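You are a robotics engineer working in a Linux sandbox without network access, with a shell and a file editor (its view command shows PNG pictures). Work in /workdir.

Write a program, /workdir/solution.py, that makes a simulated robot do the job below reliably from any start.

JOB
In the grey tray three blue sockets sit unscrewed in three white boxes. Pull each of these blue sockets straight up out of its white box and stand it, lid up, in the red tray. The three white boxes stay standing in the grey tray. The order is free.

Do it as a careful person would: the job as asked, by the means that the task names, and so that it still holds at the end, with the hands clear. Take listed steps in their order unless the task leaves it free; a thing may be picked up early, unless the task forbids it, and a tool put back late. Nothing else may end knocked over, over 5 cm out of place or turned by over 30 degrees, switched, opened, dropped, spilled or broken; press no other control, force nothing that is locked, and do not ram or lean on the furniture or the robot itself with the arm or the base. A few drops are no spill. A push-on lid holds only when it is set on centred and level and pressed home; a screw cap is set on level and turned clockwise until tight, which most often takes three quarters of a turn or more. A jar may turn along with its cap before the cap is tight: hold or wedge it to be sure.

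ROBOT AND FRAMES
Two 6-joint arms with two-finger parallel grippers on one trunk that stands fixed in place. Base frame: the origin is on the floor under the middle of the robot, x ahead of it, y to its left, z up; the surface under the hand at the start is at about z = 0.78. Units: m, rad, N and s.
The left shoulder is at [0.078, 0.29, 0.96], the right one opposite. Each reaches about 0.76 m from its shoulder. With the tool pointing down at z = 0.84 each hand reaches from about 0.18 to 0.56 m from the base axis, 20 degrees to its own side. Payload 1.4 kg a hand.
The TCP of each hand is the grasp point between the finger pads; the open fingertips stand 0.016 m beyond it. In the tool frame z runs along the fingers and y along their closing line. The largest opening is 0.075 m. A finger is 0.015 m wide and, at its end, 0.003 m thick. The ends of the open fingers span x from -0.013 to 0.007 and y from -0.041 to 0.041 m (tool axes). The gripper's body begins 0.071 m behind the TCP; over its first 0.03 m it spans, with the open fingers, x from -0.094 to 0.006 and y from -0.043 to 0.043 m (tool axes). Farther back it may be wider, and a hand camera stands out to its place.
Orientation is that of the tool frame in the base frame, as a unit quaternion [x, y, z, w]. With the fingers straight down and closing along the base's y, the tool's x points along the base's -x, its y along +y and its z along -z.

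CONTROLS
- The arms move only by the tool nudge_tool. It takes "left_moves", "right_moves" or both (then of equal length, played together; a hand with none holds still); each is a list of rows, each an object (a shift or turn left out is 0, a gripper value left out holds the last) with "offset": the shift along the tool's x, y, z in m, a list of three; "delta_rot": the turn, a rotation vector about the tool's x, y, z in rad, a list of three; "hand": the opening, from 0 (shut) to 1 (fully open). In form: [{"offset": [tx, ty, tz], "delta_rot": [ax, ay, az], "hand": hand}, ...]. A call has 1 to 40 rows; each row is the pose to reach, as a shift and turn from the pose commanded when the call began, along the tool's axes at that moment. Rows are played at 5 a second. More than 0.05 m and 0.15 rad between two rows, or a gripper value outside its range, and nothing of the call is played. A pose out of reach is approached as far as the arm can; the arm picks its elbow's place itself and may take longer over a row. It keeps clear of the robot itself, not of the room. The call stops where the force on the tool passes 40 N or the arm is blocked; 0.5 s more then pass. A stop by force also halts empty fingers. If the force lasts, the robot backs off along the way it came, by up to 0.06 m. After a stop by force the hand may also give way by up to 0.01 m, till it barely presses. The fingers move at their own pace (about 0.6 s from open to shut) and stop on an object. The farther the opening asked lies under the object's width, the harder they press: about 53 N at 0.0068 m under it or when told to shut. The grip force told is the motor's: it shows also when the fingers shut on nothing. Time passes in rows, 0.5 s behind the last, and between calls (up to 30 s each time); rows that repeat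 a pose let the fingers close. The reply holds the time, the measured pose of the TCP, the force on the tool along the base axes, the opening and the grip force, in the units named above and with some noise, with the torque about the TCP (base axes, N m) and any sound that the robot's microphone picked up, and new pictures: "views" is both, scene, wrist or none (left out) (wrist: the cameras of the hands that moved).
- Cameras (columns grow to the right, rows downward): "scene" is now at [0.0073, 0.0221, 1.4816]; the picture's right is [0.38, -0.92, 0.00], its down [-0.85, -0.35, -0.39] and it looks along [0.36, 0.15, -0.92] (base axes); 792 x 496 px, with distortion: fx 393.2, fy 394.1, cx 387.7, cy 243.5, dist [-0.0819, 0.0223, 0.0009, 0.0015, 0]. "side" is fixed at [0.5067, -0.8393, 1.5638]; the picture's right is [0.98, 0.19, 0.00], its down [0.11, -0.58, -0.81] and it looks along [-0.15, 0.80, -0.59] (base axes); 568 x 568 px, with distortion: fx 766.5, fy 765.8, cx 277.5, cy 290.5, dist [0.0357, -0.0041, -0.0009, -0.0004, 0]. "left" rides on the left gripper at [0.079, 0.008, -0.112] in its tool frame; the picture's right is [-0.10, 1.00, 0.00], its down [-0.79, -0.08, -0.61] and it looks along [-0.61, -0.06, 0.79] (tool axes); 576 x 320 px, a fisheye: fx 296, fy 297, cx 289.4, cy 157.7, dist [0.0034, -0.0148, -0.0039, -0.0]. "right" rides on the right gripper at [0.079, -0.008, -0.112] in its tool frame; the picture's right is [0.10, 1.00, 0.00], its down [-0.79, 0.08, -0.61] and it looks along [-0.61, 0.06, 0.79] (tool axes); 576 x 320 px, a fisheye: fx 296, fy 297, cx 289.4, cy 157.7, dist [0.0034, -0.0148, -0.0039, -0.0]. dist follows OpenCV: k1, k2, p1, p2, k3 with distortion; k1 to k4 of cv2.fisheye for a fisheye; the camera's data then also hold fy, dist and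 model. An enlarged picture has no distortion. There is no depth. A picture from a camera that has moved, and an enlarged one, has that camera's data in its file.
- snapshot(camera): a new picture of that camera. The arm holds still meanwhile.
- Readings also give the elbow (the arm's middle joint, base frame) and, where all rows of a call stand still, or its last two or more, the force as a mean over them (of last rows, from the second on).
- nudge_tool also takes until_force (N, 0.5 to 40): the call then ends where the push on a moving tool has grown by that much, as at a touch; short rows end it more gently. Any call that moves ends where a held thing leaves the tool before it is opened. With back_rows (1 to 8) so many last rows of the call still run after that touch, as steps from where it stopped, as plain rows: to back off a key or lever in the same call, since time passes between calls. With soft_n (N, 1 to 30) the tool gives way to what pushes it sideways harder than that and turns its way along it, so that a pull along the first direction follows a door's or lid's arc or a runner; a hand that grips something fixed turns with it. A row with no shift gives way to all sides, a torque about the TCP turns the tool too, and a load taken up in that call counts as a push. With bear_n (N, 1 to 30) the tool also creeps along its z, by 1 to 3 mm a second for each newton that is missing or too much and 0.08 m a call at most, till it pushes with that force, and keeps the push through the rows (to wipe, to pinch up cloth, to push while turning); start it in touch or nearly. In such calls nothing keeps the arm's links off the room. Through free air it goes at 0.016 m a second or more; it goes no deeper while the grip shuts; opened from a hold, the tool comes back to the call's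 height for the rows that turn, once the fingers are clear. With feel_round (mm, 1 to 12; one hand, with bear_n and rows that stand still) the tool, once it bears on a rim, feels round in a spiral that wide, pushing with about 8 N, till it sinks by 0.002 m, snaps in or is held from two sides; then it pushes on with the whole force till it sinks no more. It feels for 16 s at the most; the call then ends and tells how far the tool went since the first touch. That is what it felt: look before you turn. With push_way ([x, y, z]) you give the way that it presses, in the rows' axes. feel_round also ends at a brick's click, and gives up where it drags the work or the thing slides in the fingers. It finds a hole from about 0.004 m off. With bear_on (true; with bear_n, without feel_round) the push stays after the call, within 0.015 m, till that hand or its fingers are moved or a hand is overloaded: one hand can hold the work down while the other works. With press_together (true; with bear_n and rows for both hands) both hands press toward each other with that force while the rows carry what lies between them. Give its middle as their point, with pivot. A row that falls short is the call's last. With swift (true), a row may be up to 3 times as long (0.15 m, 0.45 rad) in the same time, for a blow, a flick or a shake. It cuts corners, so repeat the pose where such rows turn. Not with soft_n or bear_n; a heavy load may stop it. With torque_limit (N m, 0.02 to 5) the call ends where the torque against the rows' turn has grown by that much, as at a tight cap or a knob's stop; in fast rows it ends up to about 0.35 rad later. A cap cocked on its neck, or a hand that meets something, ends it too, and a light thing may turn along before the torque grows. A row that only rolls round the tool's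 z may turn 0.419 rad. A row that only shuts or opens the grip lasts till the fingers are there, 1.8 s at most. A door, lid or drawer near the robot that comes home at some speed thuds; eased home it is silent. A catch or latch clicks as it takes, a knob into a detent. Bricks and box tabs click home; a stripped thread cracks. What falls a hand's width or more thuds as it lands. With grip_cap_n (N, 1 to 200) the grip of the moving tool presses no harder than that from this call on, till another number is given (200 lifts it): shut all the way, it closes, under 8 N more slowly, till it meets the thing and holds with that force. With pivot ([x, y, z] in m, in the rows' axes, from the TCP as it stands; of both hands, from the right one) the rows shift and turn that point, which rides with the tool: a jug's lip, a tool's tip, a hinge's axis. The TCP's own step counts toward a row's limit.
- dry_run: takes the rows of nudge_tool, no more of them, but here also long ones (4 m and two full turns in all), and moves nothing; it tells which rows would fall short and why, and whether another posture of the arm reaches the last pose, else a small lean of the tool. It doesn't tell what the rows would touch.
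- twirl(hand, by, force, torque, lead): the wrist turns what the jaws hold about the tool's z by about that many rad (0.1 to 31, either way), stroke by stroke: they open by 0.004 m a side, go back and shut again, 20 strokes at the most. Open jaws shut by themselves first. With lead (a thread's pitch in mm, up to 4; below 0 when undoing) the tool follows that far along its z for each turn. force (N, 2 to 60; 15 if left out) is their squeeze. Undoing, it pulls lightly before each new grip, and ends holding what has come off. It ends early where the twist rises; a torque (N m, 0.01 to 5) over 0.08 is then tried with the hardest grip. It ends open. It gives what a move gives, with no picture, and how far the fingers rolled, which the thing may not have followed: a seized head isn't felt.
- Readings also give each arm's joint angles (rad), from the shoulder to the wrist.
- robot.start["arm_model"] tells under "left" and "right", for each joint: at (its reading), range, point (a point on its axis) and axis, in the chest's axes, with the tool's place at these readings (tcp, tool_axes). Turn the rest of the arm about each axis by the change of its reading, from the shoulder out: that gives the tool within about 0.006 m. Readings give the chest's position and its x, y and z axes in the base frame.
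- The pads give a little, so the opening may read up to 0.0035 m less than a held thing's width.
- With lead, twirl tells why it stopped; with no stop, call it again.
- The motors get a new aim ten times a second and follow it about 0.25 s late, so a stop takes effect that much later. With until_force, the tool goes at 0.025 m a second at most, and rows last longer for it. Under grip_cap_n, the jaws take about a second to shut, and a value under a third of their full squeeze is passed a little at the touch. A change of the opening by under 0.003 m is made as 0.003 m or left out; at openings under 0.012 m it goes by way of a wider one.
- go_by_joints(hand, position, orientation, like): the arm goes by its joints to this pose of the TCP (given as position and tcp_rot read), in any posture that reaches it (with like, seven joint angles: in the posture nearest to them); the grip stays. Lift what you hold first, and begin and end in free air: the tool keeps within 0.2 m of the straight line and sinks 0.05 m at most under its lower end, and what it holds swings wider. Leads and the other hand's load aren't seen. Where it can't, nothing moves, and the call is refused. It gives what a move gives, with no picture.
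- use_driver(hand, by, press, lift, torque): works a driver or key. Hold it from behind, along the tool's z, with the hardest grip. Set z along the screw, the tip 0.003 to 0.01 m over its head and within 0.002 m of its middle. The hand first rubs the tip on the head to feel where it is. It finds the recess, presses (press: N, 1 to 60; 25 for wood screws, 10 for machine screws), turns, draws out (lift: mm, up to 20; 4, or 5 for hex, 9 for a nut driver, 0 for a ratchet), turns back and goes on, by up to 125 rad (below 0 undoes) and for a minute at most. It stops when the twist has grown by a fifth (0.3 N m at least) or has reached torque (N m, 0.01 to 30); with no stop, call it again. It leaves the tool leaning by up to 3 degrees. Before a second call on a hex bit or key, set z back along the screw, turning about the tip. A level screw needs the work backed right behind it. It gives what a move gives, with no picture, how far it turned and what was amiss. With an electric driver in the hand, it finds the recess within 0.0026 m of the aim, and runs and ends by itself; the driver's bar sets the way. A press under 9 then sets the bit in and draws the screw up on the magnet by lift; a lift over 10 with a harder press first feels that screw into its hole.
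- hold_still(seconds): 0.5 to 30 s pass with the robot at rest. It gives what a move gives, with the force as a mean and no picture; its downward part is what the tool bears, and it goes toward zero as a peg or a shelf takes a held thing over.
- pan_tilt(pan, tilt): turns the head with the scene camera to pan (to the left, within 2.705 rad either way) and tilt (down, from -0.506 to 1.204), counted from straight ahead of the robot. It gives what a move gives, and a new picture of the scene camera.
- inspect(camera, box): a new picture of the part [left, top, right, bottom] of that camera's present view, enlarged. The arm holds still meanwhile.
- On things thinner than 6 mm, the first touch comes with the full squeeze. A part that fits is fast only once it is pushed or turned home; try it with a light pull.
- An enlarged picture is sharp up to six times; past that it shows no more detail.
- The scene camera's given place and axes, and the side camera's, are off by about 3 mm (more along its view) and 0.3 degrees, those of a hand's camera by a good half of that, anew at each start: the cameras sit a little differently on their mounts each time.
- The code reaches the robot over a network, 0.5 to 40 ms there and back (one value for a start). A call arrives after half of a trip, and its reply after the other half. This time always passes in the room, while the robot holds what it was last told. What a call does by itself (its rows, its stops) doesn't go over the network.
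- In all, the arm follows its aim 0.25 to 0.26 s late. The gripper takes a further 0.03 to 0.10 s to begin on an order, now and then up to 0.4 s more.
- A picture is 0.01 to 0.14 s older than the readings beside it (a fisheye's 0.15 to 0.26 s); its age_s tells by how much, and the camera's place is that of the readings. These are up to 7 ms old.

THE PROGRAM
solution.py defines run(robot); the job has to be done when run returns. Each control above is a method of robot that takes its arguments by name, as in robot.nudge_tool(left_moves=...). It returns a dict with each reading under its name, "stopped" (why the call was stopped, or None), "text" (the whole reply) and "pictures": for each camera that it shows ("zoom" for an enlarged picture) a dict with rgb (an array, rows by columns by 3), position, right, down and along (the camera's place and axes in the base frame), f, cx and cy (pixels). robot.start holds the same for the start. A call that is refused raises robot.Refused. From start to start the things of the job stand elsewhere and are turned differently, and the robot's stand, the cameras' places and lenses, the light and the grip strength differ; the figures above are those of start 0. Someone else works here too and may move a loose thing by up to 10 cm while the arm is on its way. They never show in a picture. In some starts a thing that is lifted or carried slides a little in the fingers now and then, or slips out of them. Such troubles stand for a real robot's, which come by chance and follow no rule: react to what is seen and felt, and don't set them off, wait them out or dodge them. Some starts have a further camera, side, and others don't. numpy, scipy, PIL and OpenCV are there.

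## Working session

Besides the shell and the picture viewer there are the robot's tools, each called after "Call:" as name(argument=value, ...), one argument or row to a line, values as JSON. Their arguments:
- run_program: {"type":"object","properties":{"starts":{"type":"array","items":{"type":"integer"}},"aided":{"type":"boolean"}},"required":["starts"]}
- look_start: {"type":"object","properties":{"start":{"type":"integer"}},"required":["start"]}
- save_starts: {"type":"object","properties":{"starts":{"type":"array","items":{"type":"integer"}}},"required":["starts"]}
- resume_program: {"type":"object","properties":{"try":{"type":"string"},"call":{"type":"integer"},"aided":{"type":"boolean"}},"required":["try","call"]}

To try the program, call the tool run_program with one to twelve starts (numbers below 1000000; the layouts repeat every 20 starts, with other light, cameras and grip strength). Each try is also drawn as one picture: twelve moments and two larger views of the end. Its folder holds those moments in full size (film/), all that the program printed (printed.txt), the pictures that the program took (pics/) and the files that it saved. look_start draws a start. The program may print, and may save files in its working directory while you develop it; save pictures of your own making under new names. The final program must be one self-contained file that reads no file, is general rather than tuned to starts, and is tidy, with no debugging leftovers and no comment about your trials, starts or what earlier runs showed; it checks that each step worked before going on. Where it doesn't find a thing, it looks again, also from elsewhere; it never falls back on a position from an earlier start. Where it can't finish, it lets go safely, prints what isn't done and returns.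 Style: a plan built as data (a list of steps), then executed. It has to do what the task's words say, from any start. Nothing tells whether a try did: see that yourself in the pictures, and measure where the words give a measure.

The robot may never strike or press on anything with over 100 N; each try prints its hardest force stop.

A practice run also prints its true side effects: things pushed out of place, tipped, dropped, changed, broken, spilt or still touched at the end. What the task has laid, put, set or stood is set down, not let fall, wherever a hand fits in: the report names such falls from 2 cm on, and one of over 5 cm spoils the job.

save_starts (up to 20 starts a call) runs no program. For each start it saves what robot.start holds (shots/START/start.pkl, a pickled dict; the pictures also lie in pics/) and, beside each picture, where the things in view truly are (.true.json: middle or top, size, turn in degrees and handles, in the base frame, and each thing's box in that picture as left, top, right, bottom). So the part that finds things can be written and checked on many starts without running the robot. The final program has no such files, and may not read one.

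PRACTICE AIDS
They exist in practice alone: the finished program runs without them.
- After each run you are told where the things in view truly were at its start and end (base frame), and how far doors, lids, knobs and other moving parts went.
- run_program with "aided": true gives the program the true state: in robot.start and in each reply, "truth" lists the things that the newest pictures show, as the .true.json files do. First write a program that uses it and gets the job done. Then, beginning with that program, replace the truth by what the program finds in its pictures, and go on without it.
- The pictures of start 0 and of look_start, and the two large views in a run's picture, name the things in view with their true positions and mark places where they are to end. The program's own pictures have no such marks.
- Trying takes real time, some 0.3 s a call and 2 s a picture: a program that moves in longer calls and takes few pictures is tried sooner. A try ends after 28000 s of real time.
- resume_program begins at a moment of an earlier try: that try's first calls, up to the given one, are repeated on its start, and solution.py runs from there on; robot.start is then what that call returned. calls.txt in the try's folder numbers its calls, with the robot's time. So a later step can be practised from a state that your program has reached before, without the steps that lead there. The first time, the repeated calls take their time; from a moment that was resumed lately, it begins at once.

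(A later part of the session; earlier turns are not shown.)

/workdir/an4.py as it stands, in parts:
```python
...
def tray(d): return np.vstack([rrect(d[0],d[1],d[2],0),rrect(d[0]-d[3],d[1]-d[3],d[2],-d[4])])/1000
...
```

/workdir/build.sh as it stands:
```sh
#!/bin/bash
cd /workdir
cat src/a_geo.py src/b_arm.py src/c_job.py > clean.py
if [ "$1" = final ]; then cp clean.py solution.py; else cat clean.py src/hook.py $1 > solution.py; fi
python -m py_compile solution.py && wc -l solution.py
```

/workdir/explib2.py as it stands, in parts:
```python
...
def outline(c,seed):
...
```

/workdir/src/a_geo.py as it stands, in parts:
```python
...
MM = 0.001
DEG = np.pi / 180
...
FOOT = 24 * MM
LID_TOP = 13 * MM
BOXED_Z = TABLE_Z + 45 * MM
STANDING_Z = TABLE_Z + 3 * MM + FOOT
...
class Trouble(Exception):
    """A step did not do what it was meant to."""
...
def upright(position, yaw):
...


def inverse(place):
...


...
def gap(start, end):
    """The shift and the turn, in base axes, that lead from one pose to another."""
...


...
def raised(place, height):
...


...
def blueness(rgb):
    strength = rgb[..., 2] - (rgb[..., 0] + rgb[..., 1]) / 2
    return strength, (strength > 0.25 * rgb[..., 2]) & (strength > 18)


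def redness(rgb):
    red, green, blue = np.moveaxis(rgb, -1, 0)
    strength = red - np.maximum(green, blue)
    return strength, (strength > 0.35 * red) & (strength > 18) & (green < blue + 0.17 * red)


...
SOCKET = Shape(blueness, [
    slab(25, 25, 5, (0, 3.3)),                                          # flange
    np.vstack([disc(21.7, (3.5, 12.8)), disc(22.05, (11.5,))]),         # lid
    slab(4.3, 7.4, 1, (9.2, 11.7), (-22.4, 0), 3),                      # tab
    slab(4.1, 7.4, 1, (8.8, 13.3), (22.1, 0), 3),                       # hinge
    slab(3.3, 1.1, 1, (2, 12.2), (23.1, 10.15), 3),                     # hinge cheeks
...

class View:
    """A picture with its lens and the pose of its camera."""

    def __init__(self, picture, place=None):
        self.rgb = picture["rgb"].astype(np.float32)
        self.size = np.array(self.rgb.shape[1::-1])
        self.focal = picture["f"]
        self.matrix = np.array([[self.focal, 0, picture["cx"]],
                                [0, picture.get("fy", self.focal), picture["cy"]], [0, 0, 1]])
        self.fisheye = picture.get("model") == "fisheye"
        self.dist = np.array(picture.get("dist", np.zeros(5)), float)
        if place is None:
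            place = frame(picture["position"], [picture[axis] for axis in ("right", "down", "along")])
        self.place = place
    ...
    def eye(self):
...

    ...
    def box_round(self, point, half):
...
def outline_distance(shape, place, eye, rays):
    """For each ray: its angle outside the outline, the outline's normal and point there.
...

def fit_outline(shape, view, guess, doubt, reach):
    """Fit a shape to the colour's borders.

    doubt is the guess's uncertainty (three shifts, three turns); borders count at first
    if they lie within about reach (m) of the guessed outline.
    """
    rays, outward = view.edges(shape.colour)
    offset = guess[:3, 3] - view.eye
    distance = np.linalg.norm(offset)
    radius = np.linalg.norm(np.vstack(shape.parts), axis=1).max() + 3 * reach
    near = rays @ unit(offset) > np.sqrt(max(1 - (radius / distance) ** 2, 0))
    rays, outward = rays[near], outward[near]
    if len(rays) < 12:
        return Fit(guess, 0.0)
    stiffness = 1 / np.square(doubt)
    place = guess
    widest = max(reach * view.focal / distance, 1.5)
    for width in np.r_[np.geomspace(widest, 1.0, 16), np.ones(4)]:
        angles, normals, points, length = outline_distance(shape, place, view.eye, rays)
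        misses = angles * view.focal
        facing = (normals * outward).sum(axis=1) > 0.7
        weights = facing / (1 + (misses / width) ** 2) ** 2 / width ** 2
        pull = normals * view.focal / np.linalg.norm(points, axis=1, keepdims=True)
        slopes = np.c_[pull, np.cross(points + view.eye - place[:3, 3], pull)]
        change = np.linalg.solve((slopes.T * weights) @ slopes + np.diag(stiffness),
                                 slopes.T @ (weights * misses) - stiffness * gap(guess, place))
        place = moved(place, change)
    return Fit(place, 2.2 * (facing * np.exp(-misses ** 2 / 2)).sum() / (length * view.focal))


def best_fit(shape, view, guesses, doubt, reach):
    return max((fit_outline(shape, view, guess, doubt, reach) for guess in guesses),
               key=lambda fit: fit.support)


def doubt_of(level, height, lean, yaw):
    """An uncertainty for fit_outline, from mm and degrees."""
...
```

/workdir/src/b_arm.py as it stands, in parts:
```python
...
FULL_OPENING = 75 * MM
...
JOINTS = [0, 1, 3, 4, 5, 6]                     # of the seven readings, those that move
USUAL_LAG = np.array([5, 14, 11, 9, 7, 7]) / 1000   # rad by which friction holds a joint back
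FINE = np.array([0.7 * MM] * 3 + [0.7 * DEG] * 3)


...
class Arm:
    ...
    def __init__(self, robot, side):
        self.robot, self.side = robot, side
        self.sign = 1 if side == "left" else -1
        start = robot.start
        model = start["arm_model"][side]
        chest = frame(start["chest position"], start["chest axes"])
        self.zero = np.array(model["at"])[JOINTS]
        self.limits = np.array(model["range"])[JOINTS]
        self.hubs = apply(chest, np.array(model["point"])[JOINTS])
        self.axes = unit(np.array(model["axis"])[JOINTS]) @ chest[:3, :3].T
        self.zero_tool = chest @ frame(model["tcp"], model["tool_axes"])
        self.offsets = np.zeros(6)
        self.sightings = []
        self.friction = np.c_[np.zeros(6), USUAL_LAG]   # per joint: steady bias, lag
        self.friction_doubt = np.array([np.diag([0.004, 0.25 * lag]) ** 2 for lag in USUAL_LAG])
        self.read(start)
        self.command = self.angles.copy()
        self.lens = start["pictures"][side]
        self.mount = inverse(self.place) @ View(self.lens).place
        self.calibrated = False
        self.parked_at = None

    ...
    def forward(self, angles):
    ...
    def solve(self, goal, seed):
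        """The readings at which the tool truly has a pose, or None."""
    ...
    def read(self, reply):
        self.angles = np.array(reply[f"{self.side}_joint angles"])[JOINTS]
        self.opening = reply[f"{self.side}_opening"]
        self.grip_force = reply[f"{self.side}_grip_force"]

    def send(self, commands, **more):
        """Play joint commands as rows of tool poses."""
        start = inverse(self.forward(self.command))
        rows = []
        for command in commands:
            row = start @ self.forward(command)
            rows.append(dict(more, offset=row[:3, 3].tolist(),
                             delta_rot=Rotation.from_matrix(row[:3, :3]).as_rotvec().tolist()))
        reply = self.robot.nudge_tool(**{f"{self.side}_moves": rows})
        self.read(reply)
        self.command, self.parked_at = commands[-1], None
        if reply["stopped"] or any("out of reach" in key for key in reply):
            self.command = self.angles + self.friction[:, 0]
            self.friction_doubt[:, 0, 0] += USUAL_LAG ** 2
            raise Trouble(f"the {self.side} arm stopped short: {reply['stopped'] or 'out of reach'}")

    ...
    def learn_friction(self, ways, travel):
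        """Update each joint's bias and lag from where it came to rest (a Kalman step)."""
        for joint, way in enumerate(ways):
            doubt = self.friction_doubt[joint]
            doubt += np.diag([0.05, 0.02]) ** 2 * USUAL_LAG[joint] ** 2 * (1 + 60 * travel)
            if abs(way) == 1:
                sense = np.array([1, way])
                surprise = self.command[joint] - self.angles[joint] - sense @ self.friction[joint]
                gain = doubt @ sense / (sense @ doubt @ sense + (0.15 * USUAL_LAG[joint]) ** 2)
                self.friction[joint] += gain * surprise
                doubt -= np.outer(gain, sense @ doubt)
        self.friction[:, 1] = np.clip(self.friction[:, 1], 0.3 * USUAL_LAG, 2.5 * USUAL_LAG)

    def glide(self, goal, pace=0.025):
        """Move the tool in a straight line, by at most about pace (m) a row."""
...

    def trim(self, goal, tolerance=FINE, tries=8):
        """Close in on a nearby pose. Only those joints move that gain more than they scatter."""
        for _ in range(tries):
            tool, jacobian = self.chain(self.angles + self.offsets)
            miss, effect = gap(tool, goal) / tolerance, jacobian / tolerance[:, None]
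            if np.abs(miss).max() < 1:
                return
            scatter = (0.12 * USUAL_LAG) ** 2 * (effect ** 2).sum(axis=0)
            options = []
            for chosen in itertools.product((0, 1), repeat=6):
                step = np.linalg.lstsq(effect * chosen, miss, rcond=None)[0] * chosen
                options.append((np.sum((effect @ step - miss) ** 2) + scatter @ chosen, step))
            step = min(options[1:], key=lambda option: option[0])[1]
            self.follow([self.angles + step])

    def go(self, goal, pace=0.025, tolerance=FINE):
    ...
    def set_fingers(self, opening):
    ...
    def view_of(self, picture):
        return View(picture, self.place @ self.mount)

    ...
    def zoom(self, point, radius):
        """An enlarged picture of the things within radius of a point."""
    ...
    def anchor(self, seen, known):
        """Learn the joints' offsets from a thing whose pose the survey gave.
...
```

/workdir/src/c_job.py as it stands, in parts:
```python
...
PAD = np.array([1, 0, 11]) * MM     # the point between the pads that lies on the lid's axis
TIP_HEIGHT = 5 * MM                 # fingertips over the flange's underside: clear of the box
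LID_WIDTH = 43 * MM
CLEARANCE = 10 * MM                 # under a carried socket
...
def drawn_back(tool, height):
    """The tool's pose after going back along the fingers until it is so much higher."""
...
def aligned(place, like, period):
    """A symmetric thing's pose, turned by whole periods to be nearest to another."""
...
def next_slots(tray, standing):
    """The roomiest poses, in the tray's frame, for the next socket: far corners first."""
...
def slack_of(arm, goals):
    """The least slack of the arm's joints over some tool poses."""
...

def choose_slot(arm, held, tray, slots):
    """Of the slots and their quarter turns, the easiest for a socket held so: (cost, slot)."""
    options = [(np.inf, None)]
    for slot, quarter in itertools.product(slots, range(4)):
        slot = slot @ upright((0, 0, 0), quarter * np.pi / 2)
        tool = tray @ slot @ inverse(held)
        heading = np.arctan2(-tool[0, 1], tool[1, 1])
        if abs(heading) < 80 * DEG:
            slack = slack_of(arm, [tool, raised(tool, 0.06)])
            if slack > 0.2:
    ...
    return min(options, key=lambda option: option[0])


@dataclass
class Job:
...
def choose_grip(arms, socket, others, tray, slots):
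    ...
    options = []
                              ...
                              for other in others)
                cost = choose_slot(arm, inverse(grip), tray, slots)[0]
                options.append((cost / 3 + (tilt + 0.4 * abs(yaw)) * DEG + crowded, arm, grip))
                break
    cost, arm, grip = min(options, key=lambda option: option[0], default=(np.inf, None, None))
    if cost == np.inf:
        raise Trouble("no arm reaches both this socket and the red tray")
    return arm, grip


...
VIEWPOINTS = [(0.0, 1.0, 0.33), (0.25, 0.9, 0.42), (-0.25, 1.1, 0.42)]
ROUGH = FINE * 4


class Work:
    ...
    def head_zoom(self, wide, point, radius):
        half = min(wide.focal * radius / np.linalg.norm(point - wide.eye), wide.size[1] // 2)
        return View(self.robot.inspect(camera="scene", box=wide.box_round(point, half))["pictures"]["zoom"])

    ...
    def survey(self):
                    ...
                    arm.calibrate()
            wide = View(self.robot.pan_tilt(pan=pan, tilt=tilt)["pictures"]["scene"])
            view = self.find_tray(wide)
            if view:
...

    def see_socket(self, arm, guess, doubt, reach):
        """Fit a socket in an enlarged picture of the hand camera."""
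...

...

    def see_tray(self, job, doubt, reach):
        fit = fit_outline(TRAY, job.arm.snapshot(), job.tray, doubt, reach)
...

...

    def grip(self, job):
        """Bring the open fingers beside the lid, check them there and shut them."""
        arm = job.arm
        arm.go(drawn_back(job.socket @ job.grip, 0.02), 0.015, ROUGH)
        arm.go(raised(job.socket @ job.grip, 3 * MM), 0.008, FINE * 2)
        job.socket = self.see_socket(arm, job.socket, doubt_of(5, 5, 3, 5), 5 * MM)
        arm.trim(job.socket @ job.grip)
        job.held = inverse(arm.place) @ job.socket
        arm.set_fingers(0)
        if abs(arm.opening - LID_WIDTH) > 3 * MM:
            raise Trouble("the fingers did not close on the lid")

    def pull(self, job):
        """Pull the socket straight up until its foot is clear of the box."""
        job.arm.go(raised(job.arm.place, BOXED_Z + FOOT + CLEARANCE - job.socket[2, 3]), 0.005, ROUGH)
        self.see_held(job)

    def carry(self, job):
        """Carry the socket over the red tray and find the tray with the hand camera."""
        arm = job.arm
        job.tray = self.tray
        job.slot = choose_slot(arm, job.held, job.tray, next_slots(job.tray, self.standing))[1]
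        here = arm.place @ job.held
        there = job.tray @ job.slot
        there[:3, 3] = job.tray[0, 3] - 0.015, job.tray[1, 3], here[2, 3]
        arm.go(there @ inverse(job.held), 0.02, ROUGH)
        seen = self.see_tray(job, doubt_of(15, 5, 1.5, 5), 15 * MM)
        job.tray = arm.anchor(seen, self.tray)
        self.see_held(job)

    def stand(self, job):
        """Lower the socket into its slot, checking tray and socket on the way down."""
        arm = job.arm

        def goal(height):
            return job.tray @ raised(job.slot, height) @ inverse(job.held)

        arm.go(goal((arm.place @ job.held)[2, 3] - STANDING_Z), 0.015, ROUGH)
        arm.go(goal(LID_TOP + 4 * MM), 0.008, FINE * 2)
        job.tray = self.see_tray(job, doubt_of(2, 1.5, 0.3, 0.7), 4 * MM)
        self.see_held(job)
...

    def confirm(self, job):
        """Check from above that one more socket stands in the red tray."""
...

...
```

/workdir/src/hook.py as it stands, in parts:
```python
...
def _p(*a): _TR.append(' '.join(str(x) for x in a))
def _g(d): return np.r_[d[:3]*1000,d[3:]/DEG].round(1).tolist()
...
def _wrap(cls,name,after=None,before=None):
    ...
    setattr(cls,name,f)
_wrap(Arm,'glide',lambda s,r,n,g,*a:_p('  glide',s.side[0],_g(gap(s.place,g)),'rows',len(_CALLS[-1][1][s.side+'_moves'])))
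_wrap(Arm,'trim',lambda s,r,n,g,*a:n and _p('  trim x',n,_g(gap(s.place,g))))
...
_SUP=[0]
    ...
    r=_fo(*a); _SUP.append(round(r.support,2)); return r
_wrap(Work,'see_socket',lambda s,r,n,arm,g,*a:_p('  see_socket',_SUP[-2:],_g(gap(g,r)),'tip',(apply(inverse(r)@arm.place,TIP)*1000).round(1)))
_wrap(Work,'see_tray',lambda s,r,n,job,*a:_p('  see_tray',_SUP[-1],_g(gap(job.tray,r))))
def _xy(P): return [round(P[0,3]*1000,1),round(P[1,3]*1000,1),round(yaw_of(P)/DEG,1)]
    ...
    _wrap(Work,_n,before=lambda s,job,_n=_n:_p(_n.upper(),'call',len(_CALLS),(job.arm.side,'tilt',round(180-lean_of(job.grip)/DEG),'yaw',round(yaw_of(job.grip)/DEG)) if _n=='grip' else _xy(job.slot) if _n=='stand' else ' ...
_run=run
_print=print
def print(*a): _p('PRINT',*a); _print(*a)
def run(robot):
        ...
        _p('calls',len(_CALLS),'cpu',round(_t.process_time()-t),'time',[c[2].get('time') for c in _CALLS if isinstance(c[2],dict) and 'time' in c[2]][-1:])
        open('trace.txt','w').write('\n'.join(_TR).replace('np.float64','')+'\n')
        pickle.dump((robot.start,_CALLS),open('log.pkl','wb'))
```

View /workdir/d/m1.png

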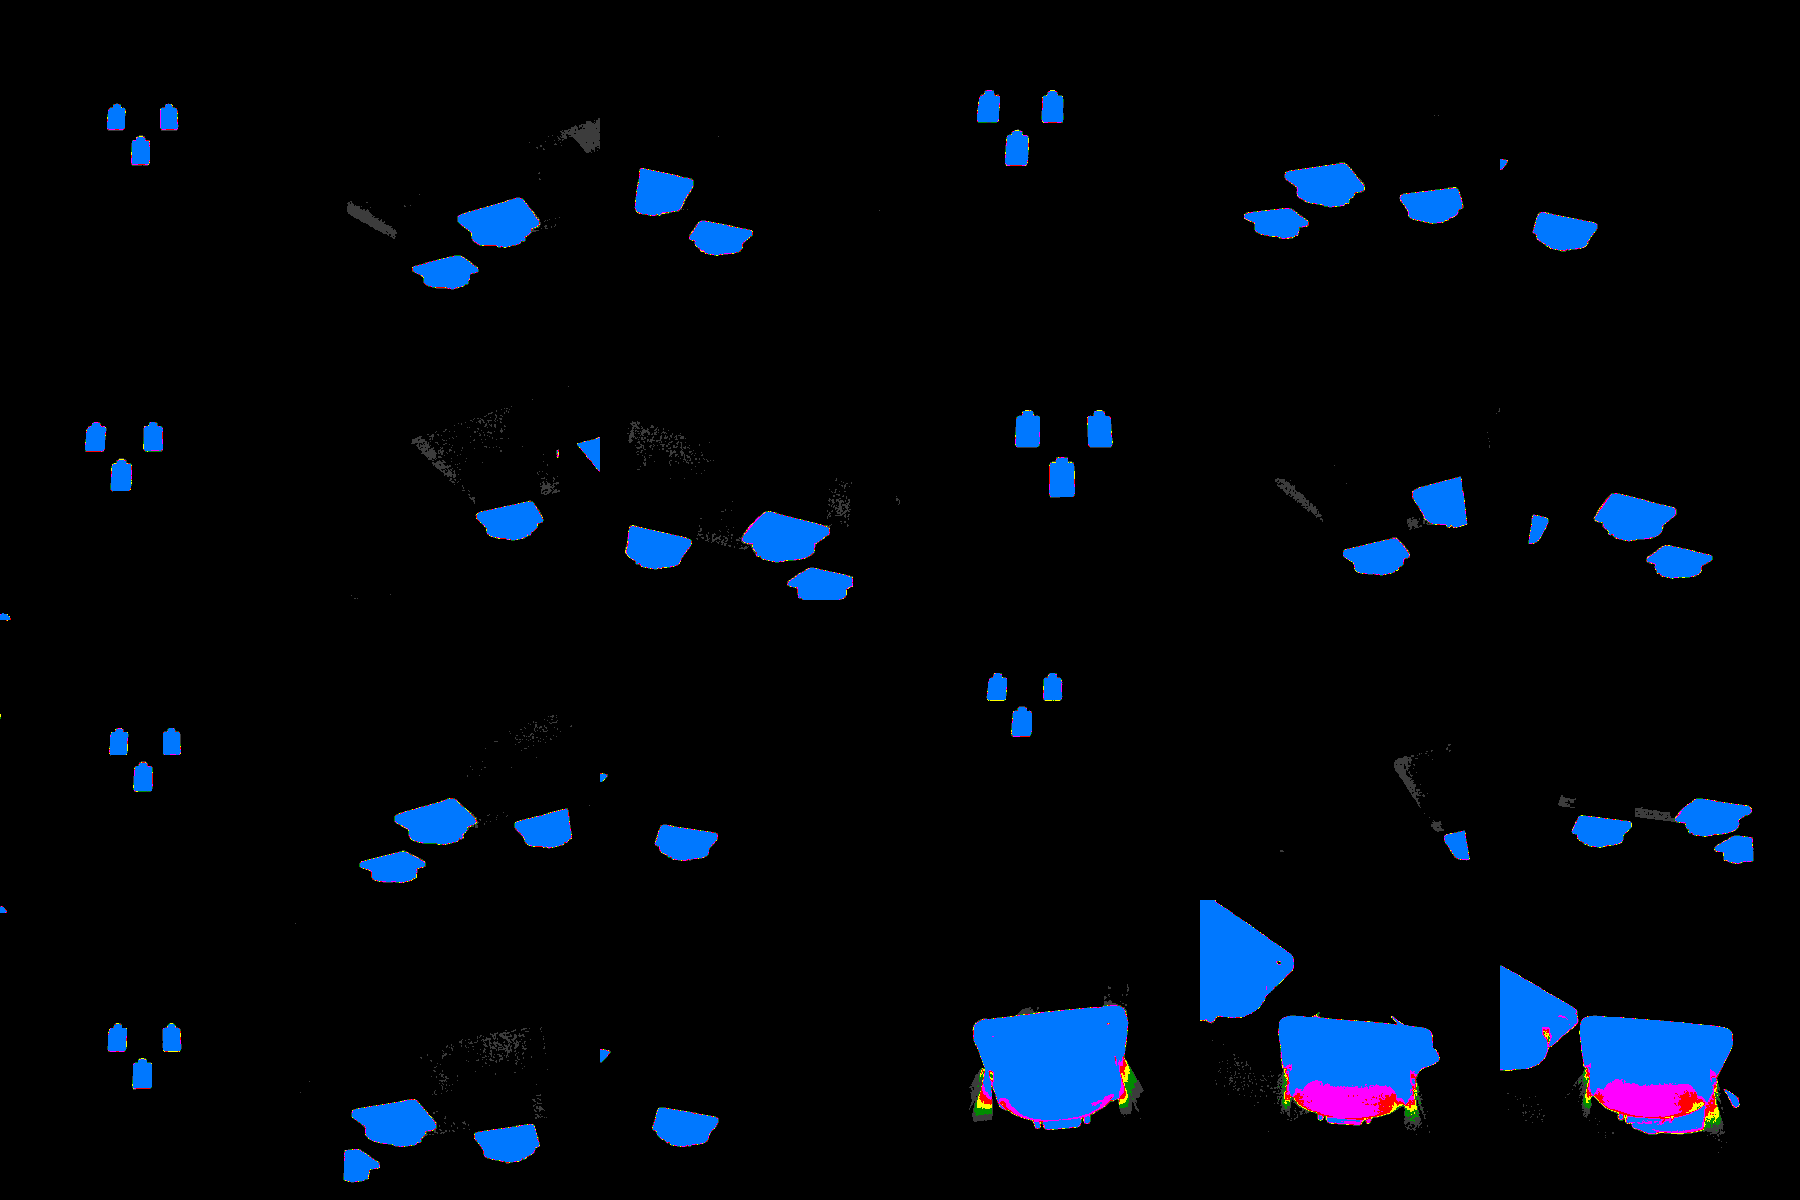

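```bash
cd /workdir/src && cat > ed.py <<'E'
def edit(f,*pairs):
    s=open('/workdir/src/'+f).read()
    for a,b in zip(pairs[::2],pairs[1::2]):
        assert s.count(a)==1,(f,s.count(a),a[:70]); s=s.replace(a,b)
    open('/workdir/src/'+f,'w').write(s)
def between(f,start,end,new):
    s=open('/workdir/src/'+f).read(); assert s.count(start)==1,(start,s.count(start))
    i=s.index(start); j=s.index(end,i) if end else len(s)
    open('/workdir/src/'+f,'w').write(s[:i]+new+s[j:])
E
python - <<'E'
from ed import *
edit('a_geo.py',
"(strength > 0.25 * rgb[..., 2]) & (strength > 18)","strength > 0.17 * rgb[..., 2] + 3",
"(strength > 0.35 * red) & (strength > 18) & (green < blue + 0.17 * red)","(strength > 0.27 * red + 4) & (green < blue + 0.14 * red)",
'''class View:
    """A picture with its lens and the pose of its camera."""

    def __init__(self, picture, place=None):
        self.rgb = picture["rgb"].astype(np.float32)
''','''def white_balance(picture):
    """The gains that make the bright, nearly grey parts of a wide picture grey."""
    pixels = picture["rgb"].reshape(-1, 3) + 1.0
    top = pixels.max(axis=1)
    pale = pixels[(top >= np.median(top)) & (top < 250) & (pixels.min(axis=1) > 0.7 * top)]
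    return 1 / np.median(pale / pale.mean(axis=1, keepdims=True), axis=0) if len(pale) else 1


class View:
    """A picture with its lens and the pose of its camera."""

    def __init__(self, picture, gains=1, place=None):
        self.gains = gains
        self.rgb = (picture["rgb"] * gains).astype(np.float32)
''',
'''def fit_outline(shape, view, guess, doubt, reach):''','''def fit_outline(shape, view, guess, doubt, reach, others=()):''',
'''    if they lie within about reach (m) of the guessed outline.
''','''    if they lie within about reach (m) of the guessed outline. Borders that belong to
    others of its kind, at known poses, are left out.
''',
'''    rays, outward = rays[near], outward[near]
''','''    for other in others:
        near &= outline_distance(shape, other, view.eye, rays)[0] * distance > 2 * MM
    rays, outward = rays[near], outward[near]
''',
'''def best_fit(shape, view, guesses, doubt, reach):
    return max((fit_outline(shape, view, guess, doubt, reach) for guess in guesses),''','''def best_fit(shape, view, guesses, doubt, reach, others=()):
    return max((fit_outline(shape, view, guess, doubt, reach, others) for guess in guesses),''')
edit('b_arm.py',
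'''USUAL_LAG = np.array([5, 14, 11, 9, 7, 7]) / 1000   # rad by which friction holds a joint back
FINE = np.array([0.7 * MM] * 3 + [0.7 * DEG] * 3)
''','''PLAY = np.array([2.7, 0, 0, 0, 1, 0]) / 1000    # rad by which a link trails its motor
USUAL_LAG = np.array([6, 13, 6, 6, 7, 7]) / 1000    # rad by which a link trails its command
SCATTER = np.array([1.2, 3, 3.5, 3.5, 2, 2]) / 1000     # rad by which a small move misses
FINE = doubt_of(1, 1, 0.8, 0.8)
ROUGH = doubt_of(4, 3, 2, 2)
''',
'''        self.read(start)
''','''        self.angles = np.array(start[f"{side}_joint angles"])[JOINTS]
        self.read(start)
''',
'''        self.lens = start["pictures"][side]
''','''        self.lens = start["pictures"][side]
        self.gains = white_balance(self.lens)
''',
'''        self.angles = np.array(reply[f"{self.side}_joint angles"])[JOINTS]
''','''        motors = np.array(reply[f"{self.side}_joint angles"])[JOINTS]
        self.angles = np.clip(self.angles, motors - PLAY, motors + PLAY)
''',
"np.diag([0.004, 0.25 * lag])","np.diag([0.003, 0.2 * lag])",
"doubt += np.diag([0.05, 0.02]) ** 2 * USUAL_LAG[joint] ** 2 * (1 + 60 * travel)","doubt += np.diag([0.03, 0.015]) ** 2 * USUAL_LAG[joint] ** 2 * (1 + 30 * travel)",
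"(0.15 * USUAL_LAG[joint]) ** 2","SCATTER[joint] ** 2",
"0.3 * USUAL_LAG, 2.5 * USUAL_LAG","0.5 * USUAL_LAG, 2 * USUAL_LAG",
"tolerance=FINE, tries=8","tolerance=FINE, tries=6",
"scatter = (0.12 * USUAL_LAG) ** 2 *","scatter = (0.6 * SCATTER) ** 2 *",
'''        self.command = self.angles + self.friction[:, 0]
        self.send([self.command] * 3, hand=min(opening / FULL_OPENING, 1))
''','''        self.send([self.angles + self.friction[:, 0]] * 3, hand=min(opening / FULL_OPENING, 1))
''',
"View(picture, self.place @ self.mount)","View(picture, self.gains, self.place @ self.mount)",
'''    def send(self, commands, **more):
        """Play joint commands as rows of tool poses."""
        start = inverse(self.forward(self.command))
        rows = []
        for command in commands:
            row = start @ self.forward(command)
            rows.append(dict(more, offset=row[:3, 3].tolist(),
                             delta_rot=Rotation.from_matrix(row[:3, :3]).as_rotvec().tolist()))
        reply = self.robot.nudge_tool(**{f"{self.side}_moves": rows})
''','''    def moves(self, commands, **more):
        """Joint commands as the rows of tool poses that the robot takes."""
        start = inverse(self.forward(self.command))
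        changes = [gap(np.eye(4), start @ self.forward(command)).tolist() for command in commands]
        return {f"{self.side}_moves": [dict(more, offset=change[:3], delta_rot=change[3:])
                                       for change in changes]}

    def clears_body(self, goal):
        """Whether the robot lets the arm take a pose that its joints allow."""
        reply = self.robot.dry_run(**self.moves([self.solve(goal, self.zero)]))
        return not any("fall short" in key for key in reply)

    def send(self, commands, **more):
        reply = self.robot.nudge_tool(**self.moves(commands, **more))
''')
edit('c_job.py',
"TIP_HEIGHT = 5 * MM    ","TIP_HEIGHT = 5.7 * MM  ",
"ROUGH = FINE * 4\n","",
'''return View(self.robot.inspect(camera="scene", box=wide.box_round(point, half))["pictures"]["zoom"])''','''reply = self.robot.inspect(camera="scene", box=wide.box_round(point, half))
        return View(reply["pictures"]["zoom"], wide.gains)''',
'''            wide = View(self.robot.pan_tilt(pan=pan, tilt=tilt)["pictures"]["scene"])
''','''            picture = self.robot.pan_tilt(pan=pan, tilt=tilt)["pictures"]["scene"]
            wide = View(picture, white_balance(picture))
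''')
between('c_job.py','def choose_slot','@dataclass','''def slot_options(arm, held, tray, slots):
    """The slots, by quarter turns, that a socket held so can reach: (cost, slot, tool pose)."""
    options = []
    for slot, quarter in itertools.product(slots, range(4)):
        slot = slot @ upright((0, 0, 0), quarter * np.pi / 2)
        tool = tray @ slot @ inverse(held)
        heading = np.arctan2(-tool[0, 1], tool[1, 1])
        if abs(heading) < 80 * DEG:
            slack = slack_of(arm, [tool, raised(tool, 0.06)])
            if slack > 0.2:
                options.append((abs(heading + arm.sign * 20 * DEG) / 4 - min(slack, 0.6), slot, tool))
    return sorted(options, key=lambda option: option[0])


''')
edit('c_job.py','''                cost = choose_slot(arm, inverse(grip), tray, slots)[0]
                options.append((cost / 3 + (tilt + 0.4 * abs(yaw)) * DEG + crowded, arm, grip))
                break
    cost, arm, grip = min(options, key=lambda option: option[0], default=(np.inf, None, None))
    if cost == np.inf:
        raise Trouble("no arm reaches both this socket and the red tray")
    return arm, grip
''','''                options += [(cost / 3 + (tilt + 0.4 * abs(yaw)) * DEG + crowded, arm, grip, end)
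                            for cost, _, end in slot_options(arm, inverse(grip), tray, slots)]
                break
    for _, arm, grip, end in sorted(options, key=lambda option: option[0]):
        if arm.clears_body(end):
            return arm, grip
    raise Trouble("no arm reaches both this socket and the red tray")
''')
between('c_job.py','    def see_socket','    def see_tray','''    def see_socket(self, arm, guess, doubt, reach, others=()):
        """Fit a socket in an enlarged picture of the hand camera.

        It is taken to be as guessed unless another pose fits clearly better.
        """
        view = arm.zoom(guess[:3, 3], 45 * MM + reach)
        guesses = [guess, guess @ upright((0, 0, 0), np.pi)]
        fit = best_fit(SOCKET, view, guesses, doubt, reach, others)
        close = best_fit(SOCKET, view, guesses, doubt_of(0.2, 0.2, 0.1, 0.1), 0, others)
        if close.support > 0.93 * fit.support:
            fit = close
        if fit.support < 0.3:
            raise Trouble("the hand camera does not show the socket where it should be")
        return aligned(fit.place, guess, np.pi)

    def neighbours(self, job):
        """The sockets in the red tray, where the hand camera has the tray."""
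        return [] if job.tray is None else [job.tray @ inverse(self.tray) @ place for place in self.standing]

    def see_held(self, job):
        """Check that the socket is still in the fingers, and how it sits there."""
        arm = job.arm
        if not arm.holding:
            raise Trouble("the socket has left the fingers")
        seen = self.see_socket(arm, arm.place @ job.held, doubt_of(5, 5, 10, 10), 5 * MM, self.neighbours(job))
        job.held = inverse(arm.place) @ seen

''')
between('c_job.py','    def grip(self','    def confirm','''    def grip(self, job):
        """Bring the open fingers beside the lid, check them there and shut them."""
        arm = job.arm
        arm.go(drawn_back(job.socket @ job.grip, 0.03), 0.015, ROUGH)
        arm.glide(raised(job.socket @ job.grip, 2 * MM), 0.008)
        for _ in range(3):
            job.socket = self.see_socket(arm, job.socket, doubt_of(5, 5, 3, 5), 5 * MM)
            goal = job.socket @ job.grip
            miss = np.abs(gap(arm.place, goal)[:3]).max()
            arm.trim(goal, doubt_of(1.3, 1, 1, 1.5))
            if miss < 4 * MM:
                break
        job.held = inverse(arm.place) @ job.socket
        arm.set_fingers(0)
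        if abs(arm.opening - LID_WIDTH) > 2 * MM:
            raise Trouble("the fingers did not close on the lid")

    def pull(self, job):
        """Pull the socket straight up until its foot is clear of the box."""
        job.arm.go(raised(job.arm.place, BOXED_Z + FOOT + CLEARANCE - job.socket[2, 3]), 0.005, ROUGH)
        self.see_held(job)

    def carry(self, job):
        """Carry the socket over the red tray and find the tray with the hand camera."""
        arm = job.arm
        job.tray = self.tray
        options = slot_options(arm, job.held, job.tray, next_slots(job.tray, self.standing))
        job.slot = next(slot for _, slot, tool in options if arm.clears_body(tool))
        here = arm.place @ job.held
        there = job.tray @ job.slot
        there[:3, 3] = job.tray[0, 3] - 0.01, job.tray[1, 3], here[2, 3]
        arm.go(there @ inverse(job.held), 0.02, ROUGH)
        seen = self.see_tray(job, doubt_of(15, 5, 1.5, 5), 15 * MM)
        job.tray = arm.anchor(seen, self.tray)
        self.see_held(job)

    def stand(self, job):
        """Lower the socket into its slot, checking tray and socket on the way down."""
        arm = job.arm

        def goal(height):
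            return job.tray @ raised(job.slot, height) @ inverse(job.held)

        arm.go(goal((arm.place @ job.held)[2, 3] - STANDING_Z), 0.015, ROUGH)
        arm.go(goal(LID_TOP + 5 * MM), 0.008, ROUGH)
        job.tray = self.see_tray(job, doubt_of(2, 1.5, 0.3, 0.7), 4 * MM)
        self.see_held(job)
        arm.go(goal(7 * MM), 0.004, doubt_of(1.2, 2.5, 1, 1))
        job.tray = self.see_tray(job, doubt_of(1.5, 1, 0.2, 0.5), 3 * MM)
        arm.trim(goal(7 * MM), doubt_of(1, 2.5, 1, 0.8))
        arm.go(goal(1 * MM), 0.003, doubt_of(1.2, 1.5, 1, 1))

    def release(self, job):
        """Open a little, rise clear of the lids and open fully."""
        arm = job.arm
        before = arm.place @ job.held
        arm.set_fingers(LID_WIDTH + 11 * MM)
        seen = self.see_socket(arm, before, doubt_of(3, 3, 2, 3), 3 * MM, self.neighbours(job))
        job.miss = gap(job.tray @ job.slot, seen)
        arm.glide(raised(arm.place, 0.045), 0.008)
        arm.set_fingers(FULL_OPENING)

''')
edit('hook.py',"_run=run\n","_wrap(Work,'release',lambda s,r,n,job:_p('  MISS',_g(job.miss)))\n_run=run\n",
"_wrap(Arm,'glide',lambda s,r,n,g,*a:_p('  glide',s.side[0],_g(gap(s.place,g)),'rows',len(_CALLS[-1][1][s.side+'_moves'])))","_wrap(Arm,'glide',lambda s,r,n,g,*a:_p('  glide',len(_CALLS),s.side[0],_g(gap(s.place,g))))",
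"_p('  see_socket',_SUP[-2:]","_p('  see_socket',len(_CALLS),_SUP[-4:]","_p('  see_tray',","_p('  see_tray',len(_CALLS),",
".replace('np.float64','')",".replace('np.float64','').replace('(','').replace(')','').replace(',','')")
E
cd /workdir && ./build.sh
```

```text
1048 solution.py
```

Call:
run_program(
  starts=[45,48,54,57],
)

```text
start 45: the program ran to its end; ended at 162 s after 110 calls; force stops 0; side effects: none; picture: runs/010_start45/film.png
truly, at the start (base frame, m): lidded socket middle [0.539, 0.094, 0.819], turned -90.0 degrees; red reject tray top [0.382, -0.023, 0.783], turned 86.0 degrees; lidded socket middle [0.616, 0.013, 0.819], turned -90.0 degrees; lidded socket middle [0.616, 0.167, 0.819], turned -90.0 degrees; red reject tray middle [0.382, -0.023, 0.795], turned 86.0 degrees; socket lid middle [0.537, 0.094, 0.836], turned to -0.0 degrees (shut 0.0, open 115.0); socket box middle [0.538, 0.09, 0.804], turned -90.0 degrees; socket lid middle [0.614, 0.167, 0.836], turned to -0.0 degrees (shut 0.0, open 115.0); socket box middle [0.615, 0.165, 0.804], turned -90.0 degrees; grey parts tray middle [0.58, 0.09, 0.787], turned -90.0 degrees; socket lid middle [0.614, 0.013, 0.836], turned to -0.0 degrees (shut 0.0, open 115.0); socket box middle [0.615, 0.015, 0.804], turned -90.0 degrees; cross-head screwdriver middle [0.67, 0.434, 0.792], turned -96.0 degrees
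truly, at the end (base frame, m): lidded socket middle [0.41, 0.024, 0.801], turned -95.0 degrees; red reject tray top [0.382, -0.023, 0.783], turned 86.0 degrees; lidded socket middle [0.366, -0.023, 0.801], turned -124.0 degrees; lidded socket middle [0.403, -0.073, 0.801], turned -94.0 degrees; socket lid middle [0.401, -0.073, 0.818], turned to -0.0 degrees (shut 0.0, open 115.0); socket lid middle [0.364, -0.021, 0.818], turned to -0.0 degrees (shut 0.0, open 115.0); socket lid middle [0.408, 0.024, 0.818], turned to -0.0 degrees (shut 0.0, open 115.0); red reject tray middle [0.382, -0.023, 0.795], turned 86.0 degrees; socket box middle [0.538, 0.09, 0.804], turned -90.0 degrees; parts scale tare button middle [0.639, -0.32, 0.799], slid to -0.0 (shut 0.0, open 0.002); socket box middle [0.615, 0.165, 0.804], turned -90.0 degrees; grey parts tray middle [0.58, 0.09, 0.787], turned -90.0 degrees; cross-head screwdriver middle [0.67, 0.434, 0.792], turned -96.0 degrees
truly, parts that move: socket lid turns from 0 (shut) to 115 (open) degrees: -0 at the start, -0 to -0 on the way, -0 at the end; socket lid turns from 0 (shut) to 115 (open) degrees: -0 at the start, -0 to -0 on the way, -0 at the end; socket lid turns from 0 (shut) to 115 (open) degrees: -0 at the start, -0 to -0 on the way, -0 at the end; parts scale tare button slides from 0 (shut) to 2 (open) mm: -0 at the start, -0 to -0 on the way, -0 at the end; gasket carton right flap turns from -90 (shut) to 0 (open) degrees: 0 at the start, 0 to 0 on the way, 0 at the end; gasket carton front flap turns from -90 (shut) to 8 (open) degrees: 8 at the start, 8 to 8 on the way, 8 at the end; socket lid turns from 0 (shut) to 115 (open) degrees: -0 at the start, -0 to -0 on the way, -0 at the end; socket lid turns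 from 0 (shut) to 115 (open) degrees: -0 at the start, -0 to -0 on the way, -0 at the end
3 of 3 sockets stand in the red tray.

start 48: the program ran to its end; ended at 171 s after 117 calls; force stops 0; side effects: none; picture: runs/010_start48/film.png
truly, at the start (base frame, m): lidded socket middle [0.539, -0.006, 0.819], turned -90.0 degrees; red reject tray top [0.391, 0.085, 0.783], turned 0.0 degrees; lidded socket middle [0.616, -0.087, 0.819], turned -90.0 degrees; lidded socket middle [0.616, 0.067, 0.819], turned -90.0 degrees; red reject tray middle [0.391, 0.085, 0.795], turned 0.0 degrees; socket lid middle [0.537, -0.006, 0.836], turned to -0.0 degrees (shut 0.0, open 115.0); socket box middle [0.538, -0.01, 0.804], turned -90.0 degrees; socket lid middle [0.614, 0.067, 0.836], turned to -0.0 degrees (shut 0.0, open 115.0); socket box middle [0.615, 0.065, 0.804], turned -90.0 degrees; grey parts tray middle [0.58, -0.01, 0.787], turned -90.0 degrees; socket lid middle [0.614, -0.087, 0.836], turned to -0.0 degrees (shut 0.0, open 115.0); socket box middle [0.615, -0.085, 0.804], turned -90.0 degrees; cross-head screwdriver middle [0.67, 0.334, 0.792], turned -96.0 degrees
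truly, at the end (base frame, m): lidded socket middle [0.441, 0.061, 0.801], turned -88.0 degrees; red reject tray top [0.391, 0.085, 0.783], turned 0.0 degrees; lidded socket middle [0.344, 0.062, 0.801], turned -90.0 degrees; lidded socket middle [0.393, 0.102, 0.801], turned -123.0 degrees; socket lid middle [0.391, 0.103, 0.818], turned to -0.0 degrees (shut 0.0, open 115.0); socket lid middle [0.342, 0.062, 0.818], turned to -0.0 degrees (shut 0.0, open 115.0); red reject tray middle [0.391, 0.085, 0.795], turned 0.0 degrees; socket lid middle [0.439, 0.061, 0.818], turned to -0.0 degrees (shut 0.0, open 115.0); parts scale tare button middle [0.639, -0.42, 0.799], slid to -0.0 (shut 0.0, open 0.002); cross-head screwdriver middle [0.67, 0.334, 0.792], turned -96.0 degrees; socket box middle [0.538, -0.009, 0.804], turned -90.0 degrees
truly, parts that move: socket lid turns from 0 (shut) to 115 (open) degrees: -0 at the start, -0 to -0 on the way, -0 at the end; socket lid turns from 0 (shut) to 115 (open) degrees: -0 at the start, -0 to -0 on the way, -0 at the end; socket lid turns from 0 (shut) to 115 (open) degrees: -0 at the start, -0 to -0 on the way, -0 at the end; parts scale tare button slides from 0 (shut) to 2 (open) mm: -0 at the start, -0 to -0 on the way, -0 at the end; gasket carton right flap turns from -90 (shut) to 0 (open) degrees: 0 at the start, 0 to 0 on the way, 0 at the end; gasket carton front flap turns from -90 (shut) to 8 (open) degrees: 8 at the start, 8 to 8 on the way, 8 at the end; socket lid turns from 0 (shut) to 115 (open) degrees: -0 at the start, -0 to -0 on the way, -0 at the end; socket lid turns from 0 (shut) to 115 (open) degrees: -0 at the start, -0 to -0 on the way, -0 at the end
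3 of 3 sockets stand in the red tray.

start 54: the program ran to its end; ended at 125 s after 81 calls; force stops 0; side effects: none; picture: runs/010_start54/film.png
truly, at the start (base frame, m): lidded socket middle [0.539, 0.044, 0.819], turned -90.0 degrees; red reject tray top [0.398, -0.09, 0.783], turned -106.0 degrees; lidded socket middle [0.616, -0.037, 0.819], turned -90.0 degrees; lidded socket middle [0.616, 0.117, 0.819], turned -90.0 degrees; red reject tray middle [0.398, -0.09, 0.795], turned -106.0 degrees; socket lid middle [0.537, 0.044, 0.836], turned to -0.0 degrees (shut 0.0, open 115.0); socket box middle [0.538, 0.04, 0.804], turned -90.0 degrees; socket lid middle [0.614, 0.117, 0.836], turned to -0.0 degrees (shut 0.0, open 115.0); socket box middle [0.615, 0.115, 0.804], turned -90.0 degrees; grey parts tray middle [0.58, 0.04, 0.787], turned -90.0 degrees; socket lid middle [0.614, -0.037, 0.836], turned to -0.0 degrees (shut 0.0, open 115.0); socket box middle [0.615, -0.035, 0.804], turned -90.0 degrees; parts scale tare button middle [0.639, -0.37, 0.799], slid to -0.0 (shut 0.0, open 0.002); cross-head screwdriver middle [0.67, 0.384, 0.792], turned -96.0 degrees; parts scale middle [0.725, -0.315, 0.789], turned -90.0 degrees
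truly, at the end (base frame, m): lidded socket middle [0.434, -0.049, 0.801], turned -106.0 degrees; red reject tray top [0.398, -0.09, 0.783], turned -106.0 degrees; lidded socket middle [0.616, -0.037, 0.819], turned -90.0 degrees; lidded socket middle [0.384, -0.136, 0.801], turned -106.0 degrees; socket lid middle [0.382, -0.135, 0.818], turned to -0.0 degrees (shut 0.0, open 115.0); red reject tray middle [0.398, -0.09, 0.795], turned -106.0 degrees; socket lid middle [0.432, -0.049, 0.818], turned to -0.0 degrees (shut 0.0, open 115.0); parts scale tare button middle [0.639, -0.37, 0.799], slid to -0.0 (shut 0.0, open 0.002); socket box middle [0.538, 0.042, 0.804], turned -90.0 degrees; cross-head screwdriver middle [0.67, 0.384, 0.792], turned -96.0 degrees
truly, parts that move: socket lid turns from 0 (shut) to 115 (open) degrees: -0 at the start, -0 to -0 on the way, -0 at the end; socket lid turns from 0 (shut) to 115 (open) degrees: -0 at the start, -0 to -0 on the way, -0 at the end; socket lid turns from 0 (shut) to 115 (open) degrees: -0 at the start, -0 to -0 on the way, -0 at the end; parts scale tare button slides from 0 (shut) to 2 (open) mm: -0 at the start, -0 to -0 on the way, -0 at the end; gasket carton right flap turns from -90 (shut) to 0 (open) degrees: 0 at the start, 0 to 0 on the way, 0 at the end; gasket carton front flap turns from -90 (shut) to 8 (open) degrees: 8 at the start, 8 to 8 on the way, 8 at the end; socket lid turns from 0 (shut) to 115 (open) degrees: -0 at the start, -0 to -0 on the way, -0 at the end; socket lid turns from 0 (shut) to 115 (open) degrees: -0 at the start, -0 to -0 on the way, -0 at the end
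Starting over: no arm reaches both this socket and the red tray.
Starting over: no arm reaches both this socket and the red tray.
Starting over: no arm reaches both this socket and the red tray.
2 of 3 sockets stand in the red tray.

start 57: the program ran to its end; ended at 97 s after 72 calls; force stops 0; side effects: none; picture: runs/010_start57/film.png
truly, at the start (base frame, m): lidded socket middle [0.439, -0.006, 0.819], turned -90.0 degrees; red reject tray top [0.289, 0.085, 0.783], turned -79.0 degrees; lidded socket middle [0.516, -0.087, 0.819], turned -90.0 degrees; lidded socket middle [0.516, 0.067, 0.819], turned -90.0 degrees; socket lid middle [0.437, -0.006, 0.836], turned to -0.0 degrees (shut 0.0, open 115.0); red reject tray middle [0.289, 0.085, 0.795], turned -79.0 degrees; socket box middle [0.438, -0.01, 0.804], turned -90.0 degrees; socket lid middle [0.514, -0.087, 0.836], turned to -0.0 degrees (shut 0.0, open 115.0); socket box middle [0.515, -0.085, 0.804], turned -90.0 degrees; socket lid middle [0.514, 0.067, 0.836], turned to -0.0 degrees (shut 0.0, open 115.0); grey parts tray middle [0.48, -0.01, 0.787], turned -90.0 degrees; socket box middle [0.515, 0.065, 0.804], turned -90.0 degrees; cross-head screwdriver middle [0.57, 0.334, 0.792], turned -96.0 degrees; parts scale tare button middle [0.539, -0.42, 0.799], slid to -0.0 (shut 0.0, open 0.002); gasket carton front flap middle [0.678, 0.273, 0.858], turned to 8.0 degrees (shut -90.0, open 8.0); gasket carton right flap middle [0.715, 0.201, 0.855], turned to 0.0 degrees (shut -90.0, open 0.0)
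truly, at the end (base frame, m): lidded socket middle [0.322, 0.042, 0.801], turned -79.0 degrees; red reject tray top [0.289, 0.085, 0.783], turned -79.0 degrees; lidded socket middle [0.516, -0.087, 0.819], turned -90.0 degrees; lidded socket middle [0.522, 0.075, 0.819], turned -96.0 degrees; socket lid middle [0.52, 0.075, 0.836], turned to -0.0 degrees (shut 0.0, open 115.0); socket box middle [0.522, 0.074, 0.804], turned -98.0 degrees; socket box middle [0.438, -0.01, 0.804], turned -90.0 degrees; grey parts tray middle [0.48, -0.01, 0.787], turned -90.0 degrees; socket lid middle [0.514, -0.087, 0.836], turned to -0.0 degrees (shut 0.0, open 115.0); socket box middle [0.515, -0.085, 0.804], turned -90.0 degrees; socket lid middle [0.32, 0.042, 0.818], turned to -0.0 degrees (shut 0.0, open 115.0); red reject tray middle [0.289, 0.085, 0.795], turned -79.0 degrees; cross-head screwdriver middle [0.57, 0.334, 0.792], turned -96.0 degrees; gasket carton right flap middle [0.715, 0.201, 0.855], turned to 0.0 degrees (shut -90.0, open 0.0); gasket carton front flap middle [0.678, 0.273, 0.858], turned to 8.0 degrees (shut -90.0, open 8.0); gasket middle [0.714, 0.238, 0.788], turned -59.0 degrees
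truly, parts that move: socket lid turns from 0 (shut) to 115 (open) degrees: -0 at the start, -0 to -0 on the way, -0 at the end; socket lid turns from 0 (shut) to 115 (open) degrees: -0 at the start, -0 to -0 on the way, -0 at the end; socket lid turns from 0 (shut) to 115 (open) degrees: -0 at the start, -0 to -0 on the way, -0 at the end; parts scale tare button slides from 0 (shut) to 2 (open) mm: -0 at the start, -0 to -0 on the way, -0 at the end; gasket carton front flap turns from -90 (shut) to 8 (open) degrees: 8 at the start, 8 to 8 on the way, 8 at the end; gasket carton right flap turns from -90 (shut) to 0 (open) degrees: 0 at the start, 0 to 0 on the way, 0 at the end; socket lid turns from 0 (shut) to 115 (open) degrees: -0 at the start, -0 to -0 on the way, -0 at the end; socket lid turns from 0 (shut) to 115 (open) degrees: -0 at the start, -0 to -0 on the way, -0 at the end
Starting over: the fingers did not close on the lid.
n run
    work.survey()
    ~~~~~~~~~~~^^
  File "solution.py", line 1017, in f
    r=o(s,*a,**k)
  File "solution.py", line 833, in survey
    arm.park(side_y)
    ~~~~~~~~^^^^^^^^
  File "solution.py", line 575, in park
    self.glide(tool_pose((0.27, self.sign * side_y, TABLE_Z + 0.2), 0, 0), 0.03)
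    ~~~~~~~~~~^^^^^^^^^^^^^^^^^^^^^^^^^^^^^^^^^^^^^^^^^^^^^^^^^^^^^^^^^^^^^^^^^^
  File "solution.py", line 1017, in f
    r=o(s,*a,**k)
  File "solution.py", line 547, in glide
    raise Trouble(f"the {self.side} arm cannot reach that far")
<run_path>.Trouble: the left arm cannot reach that far
```

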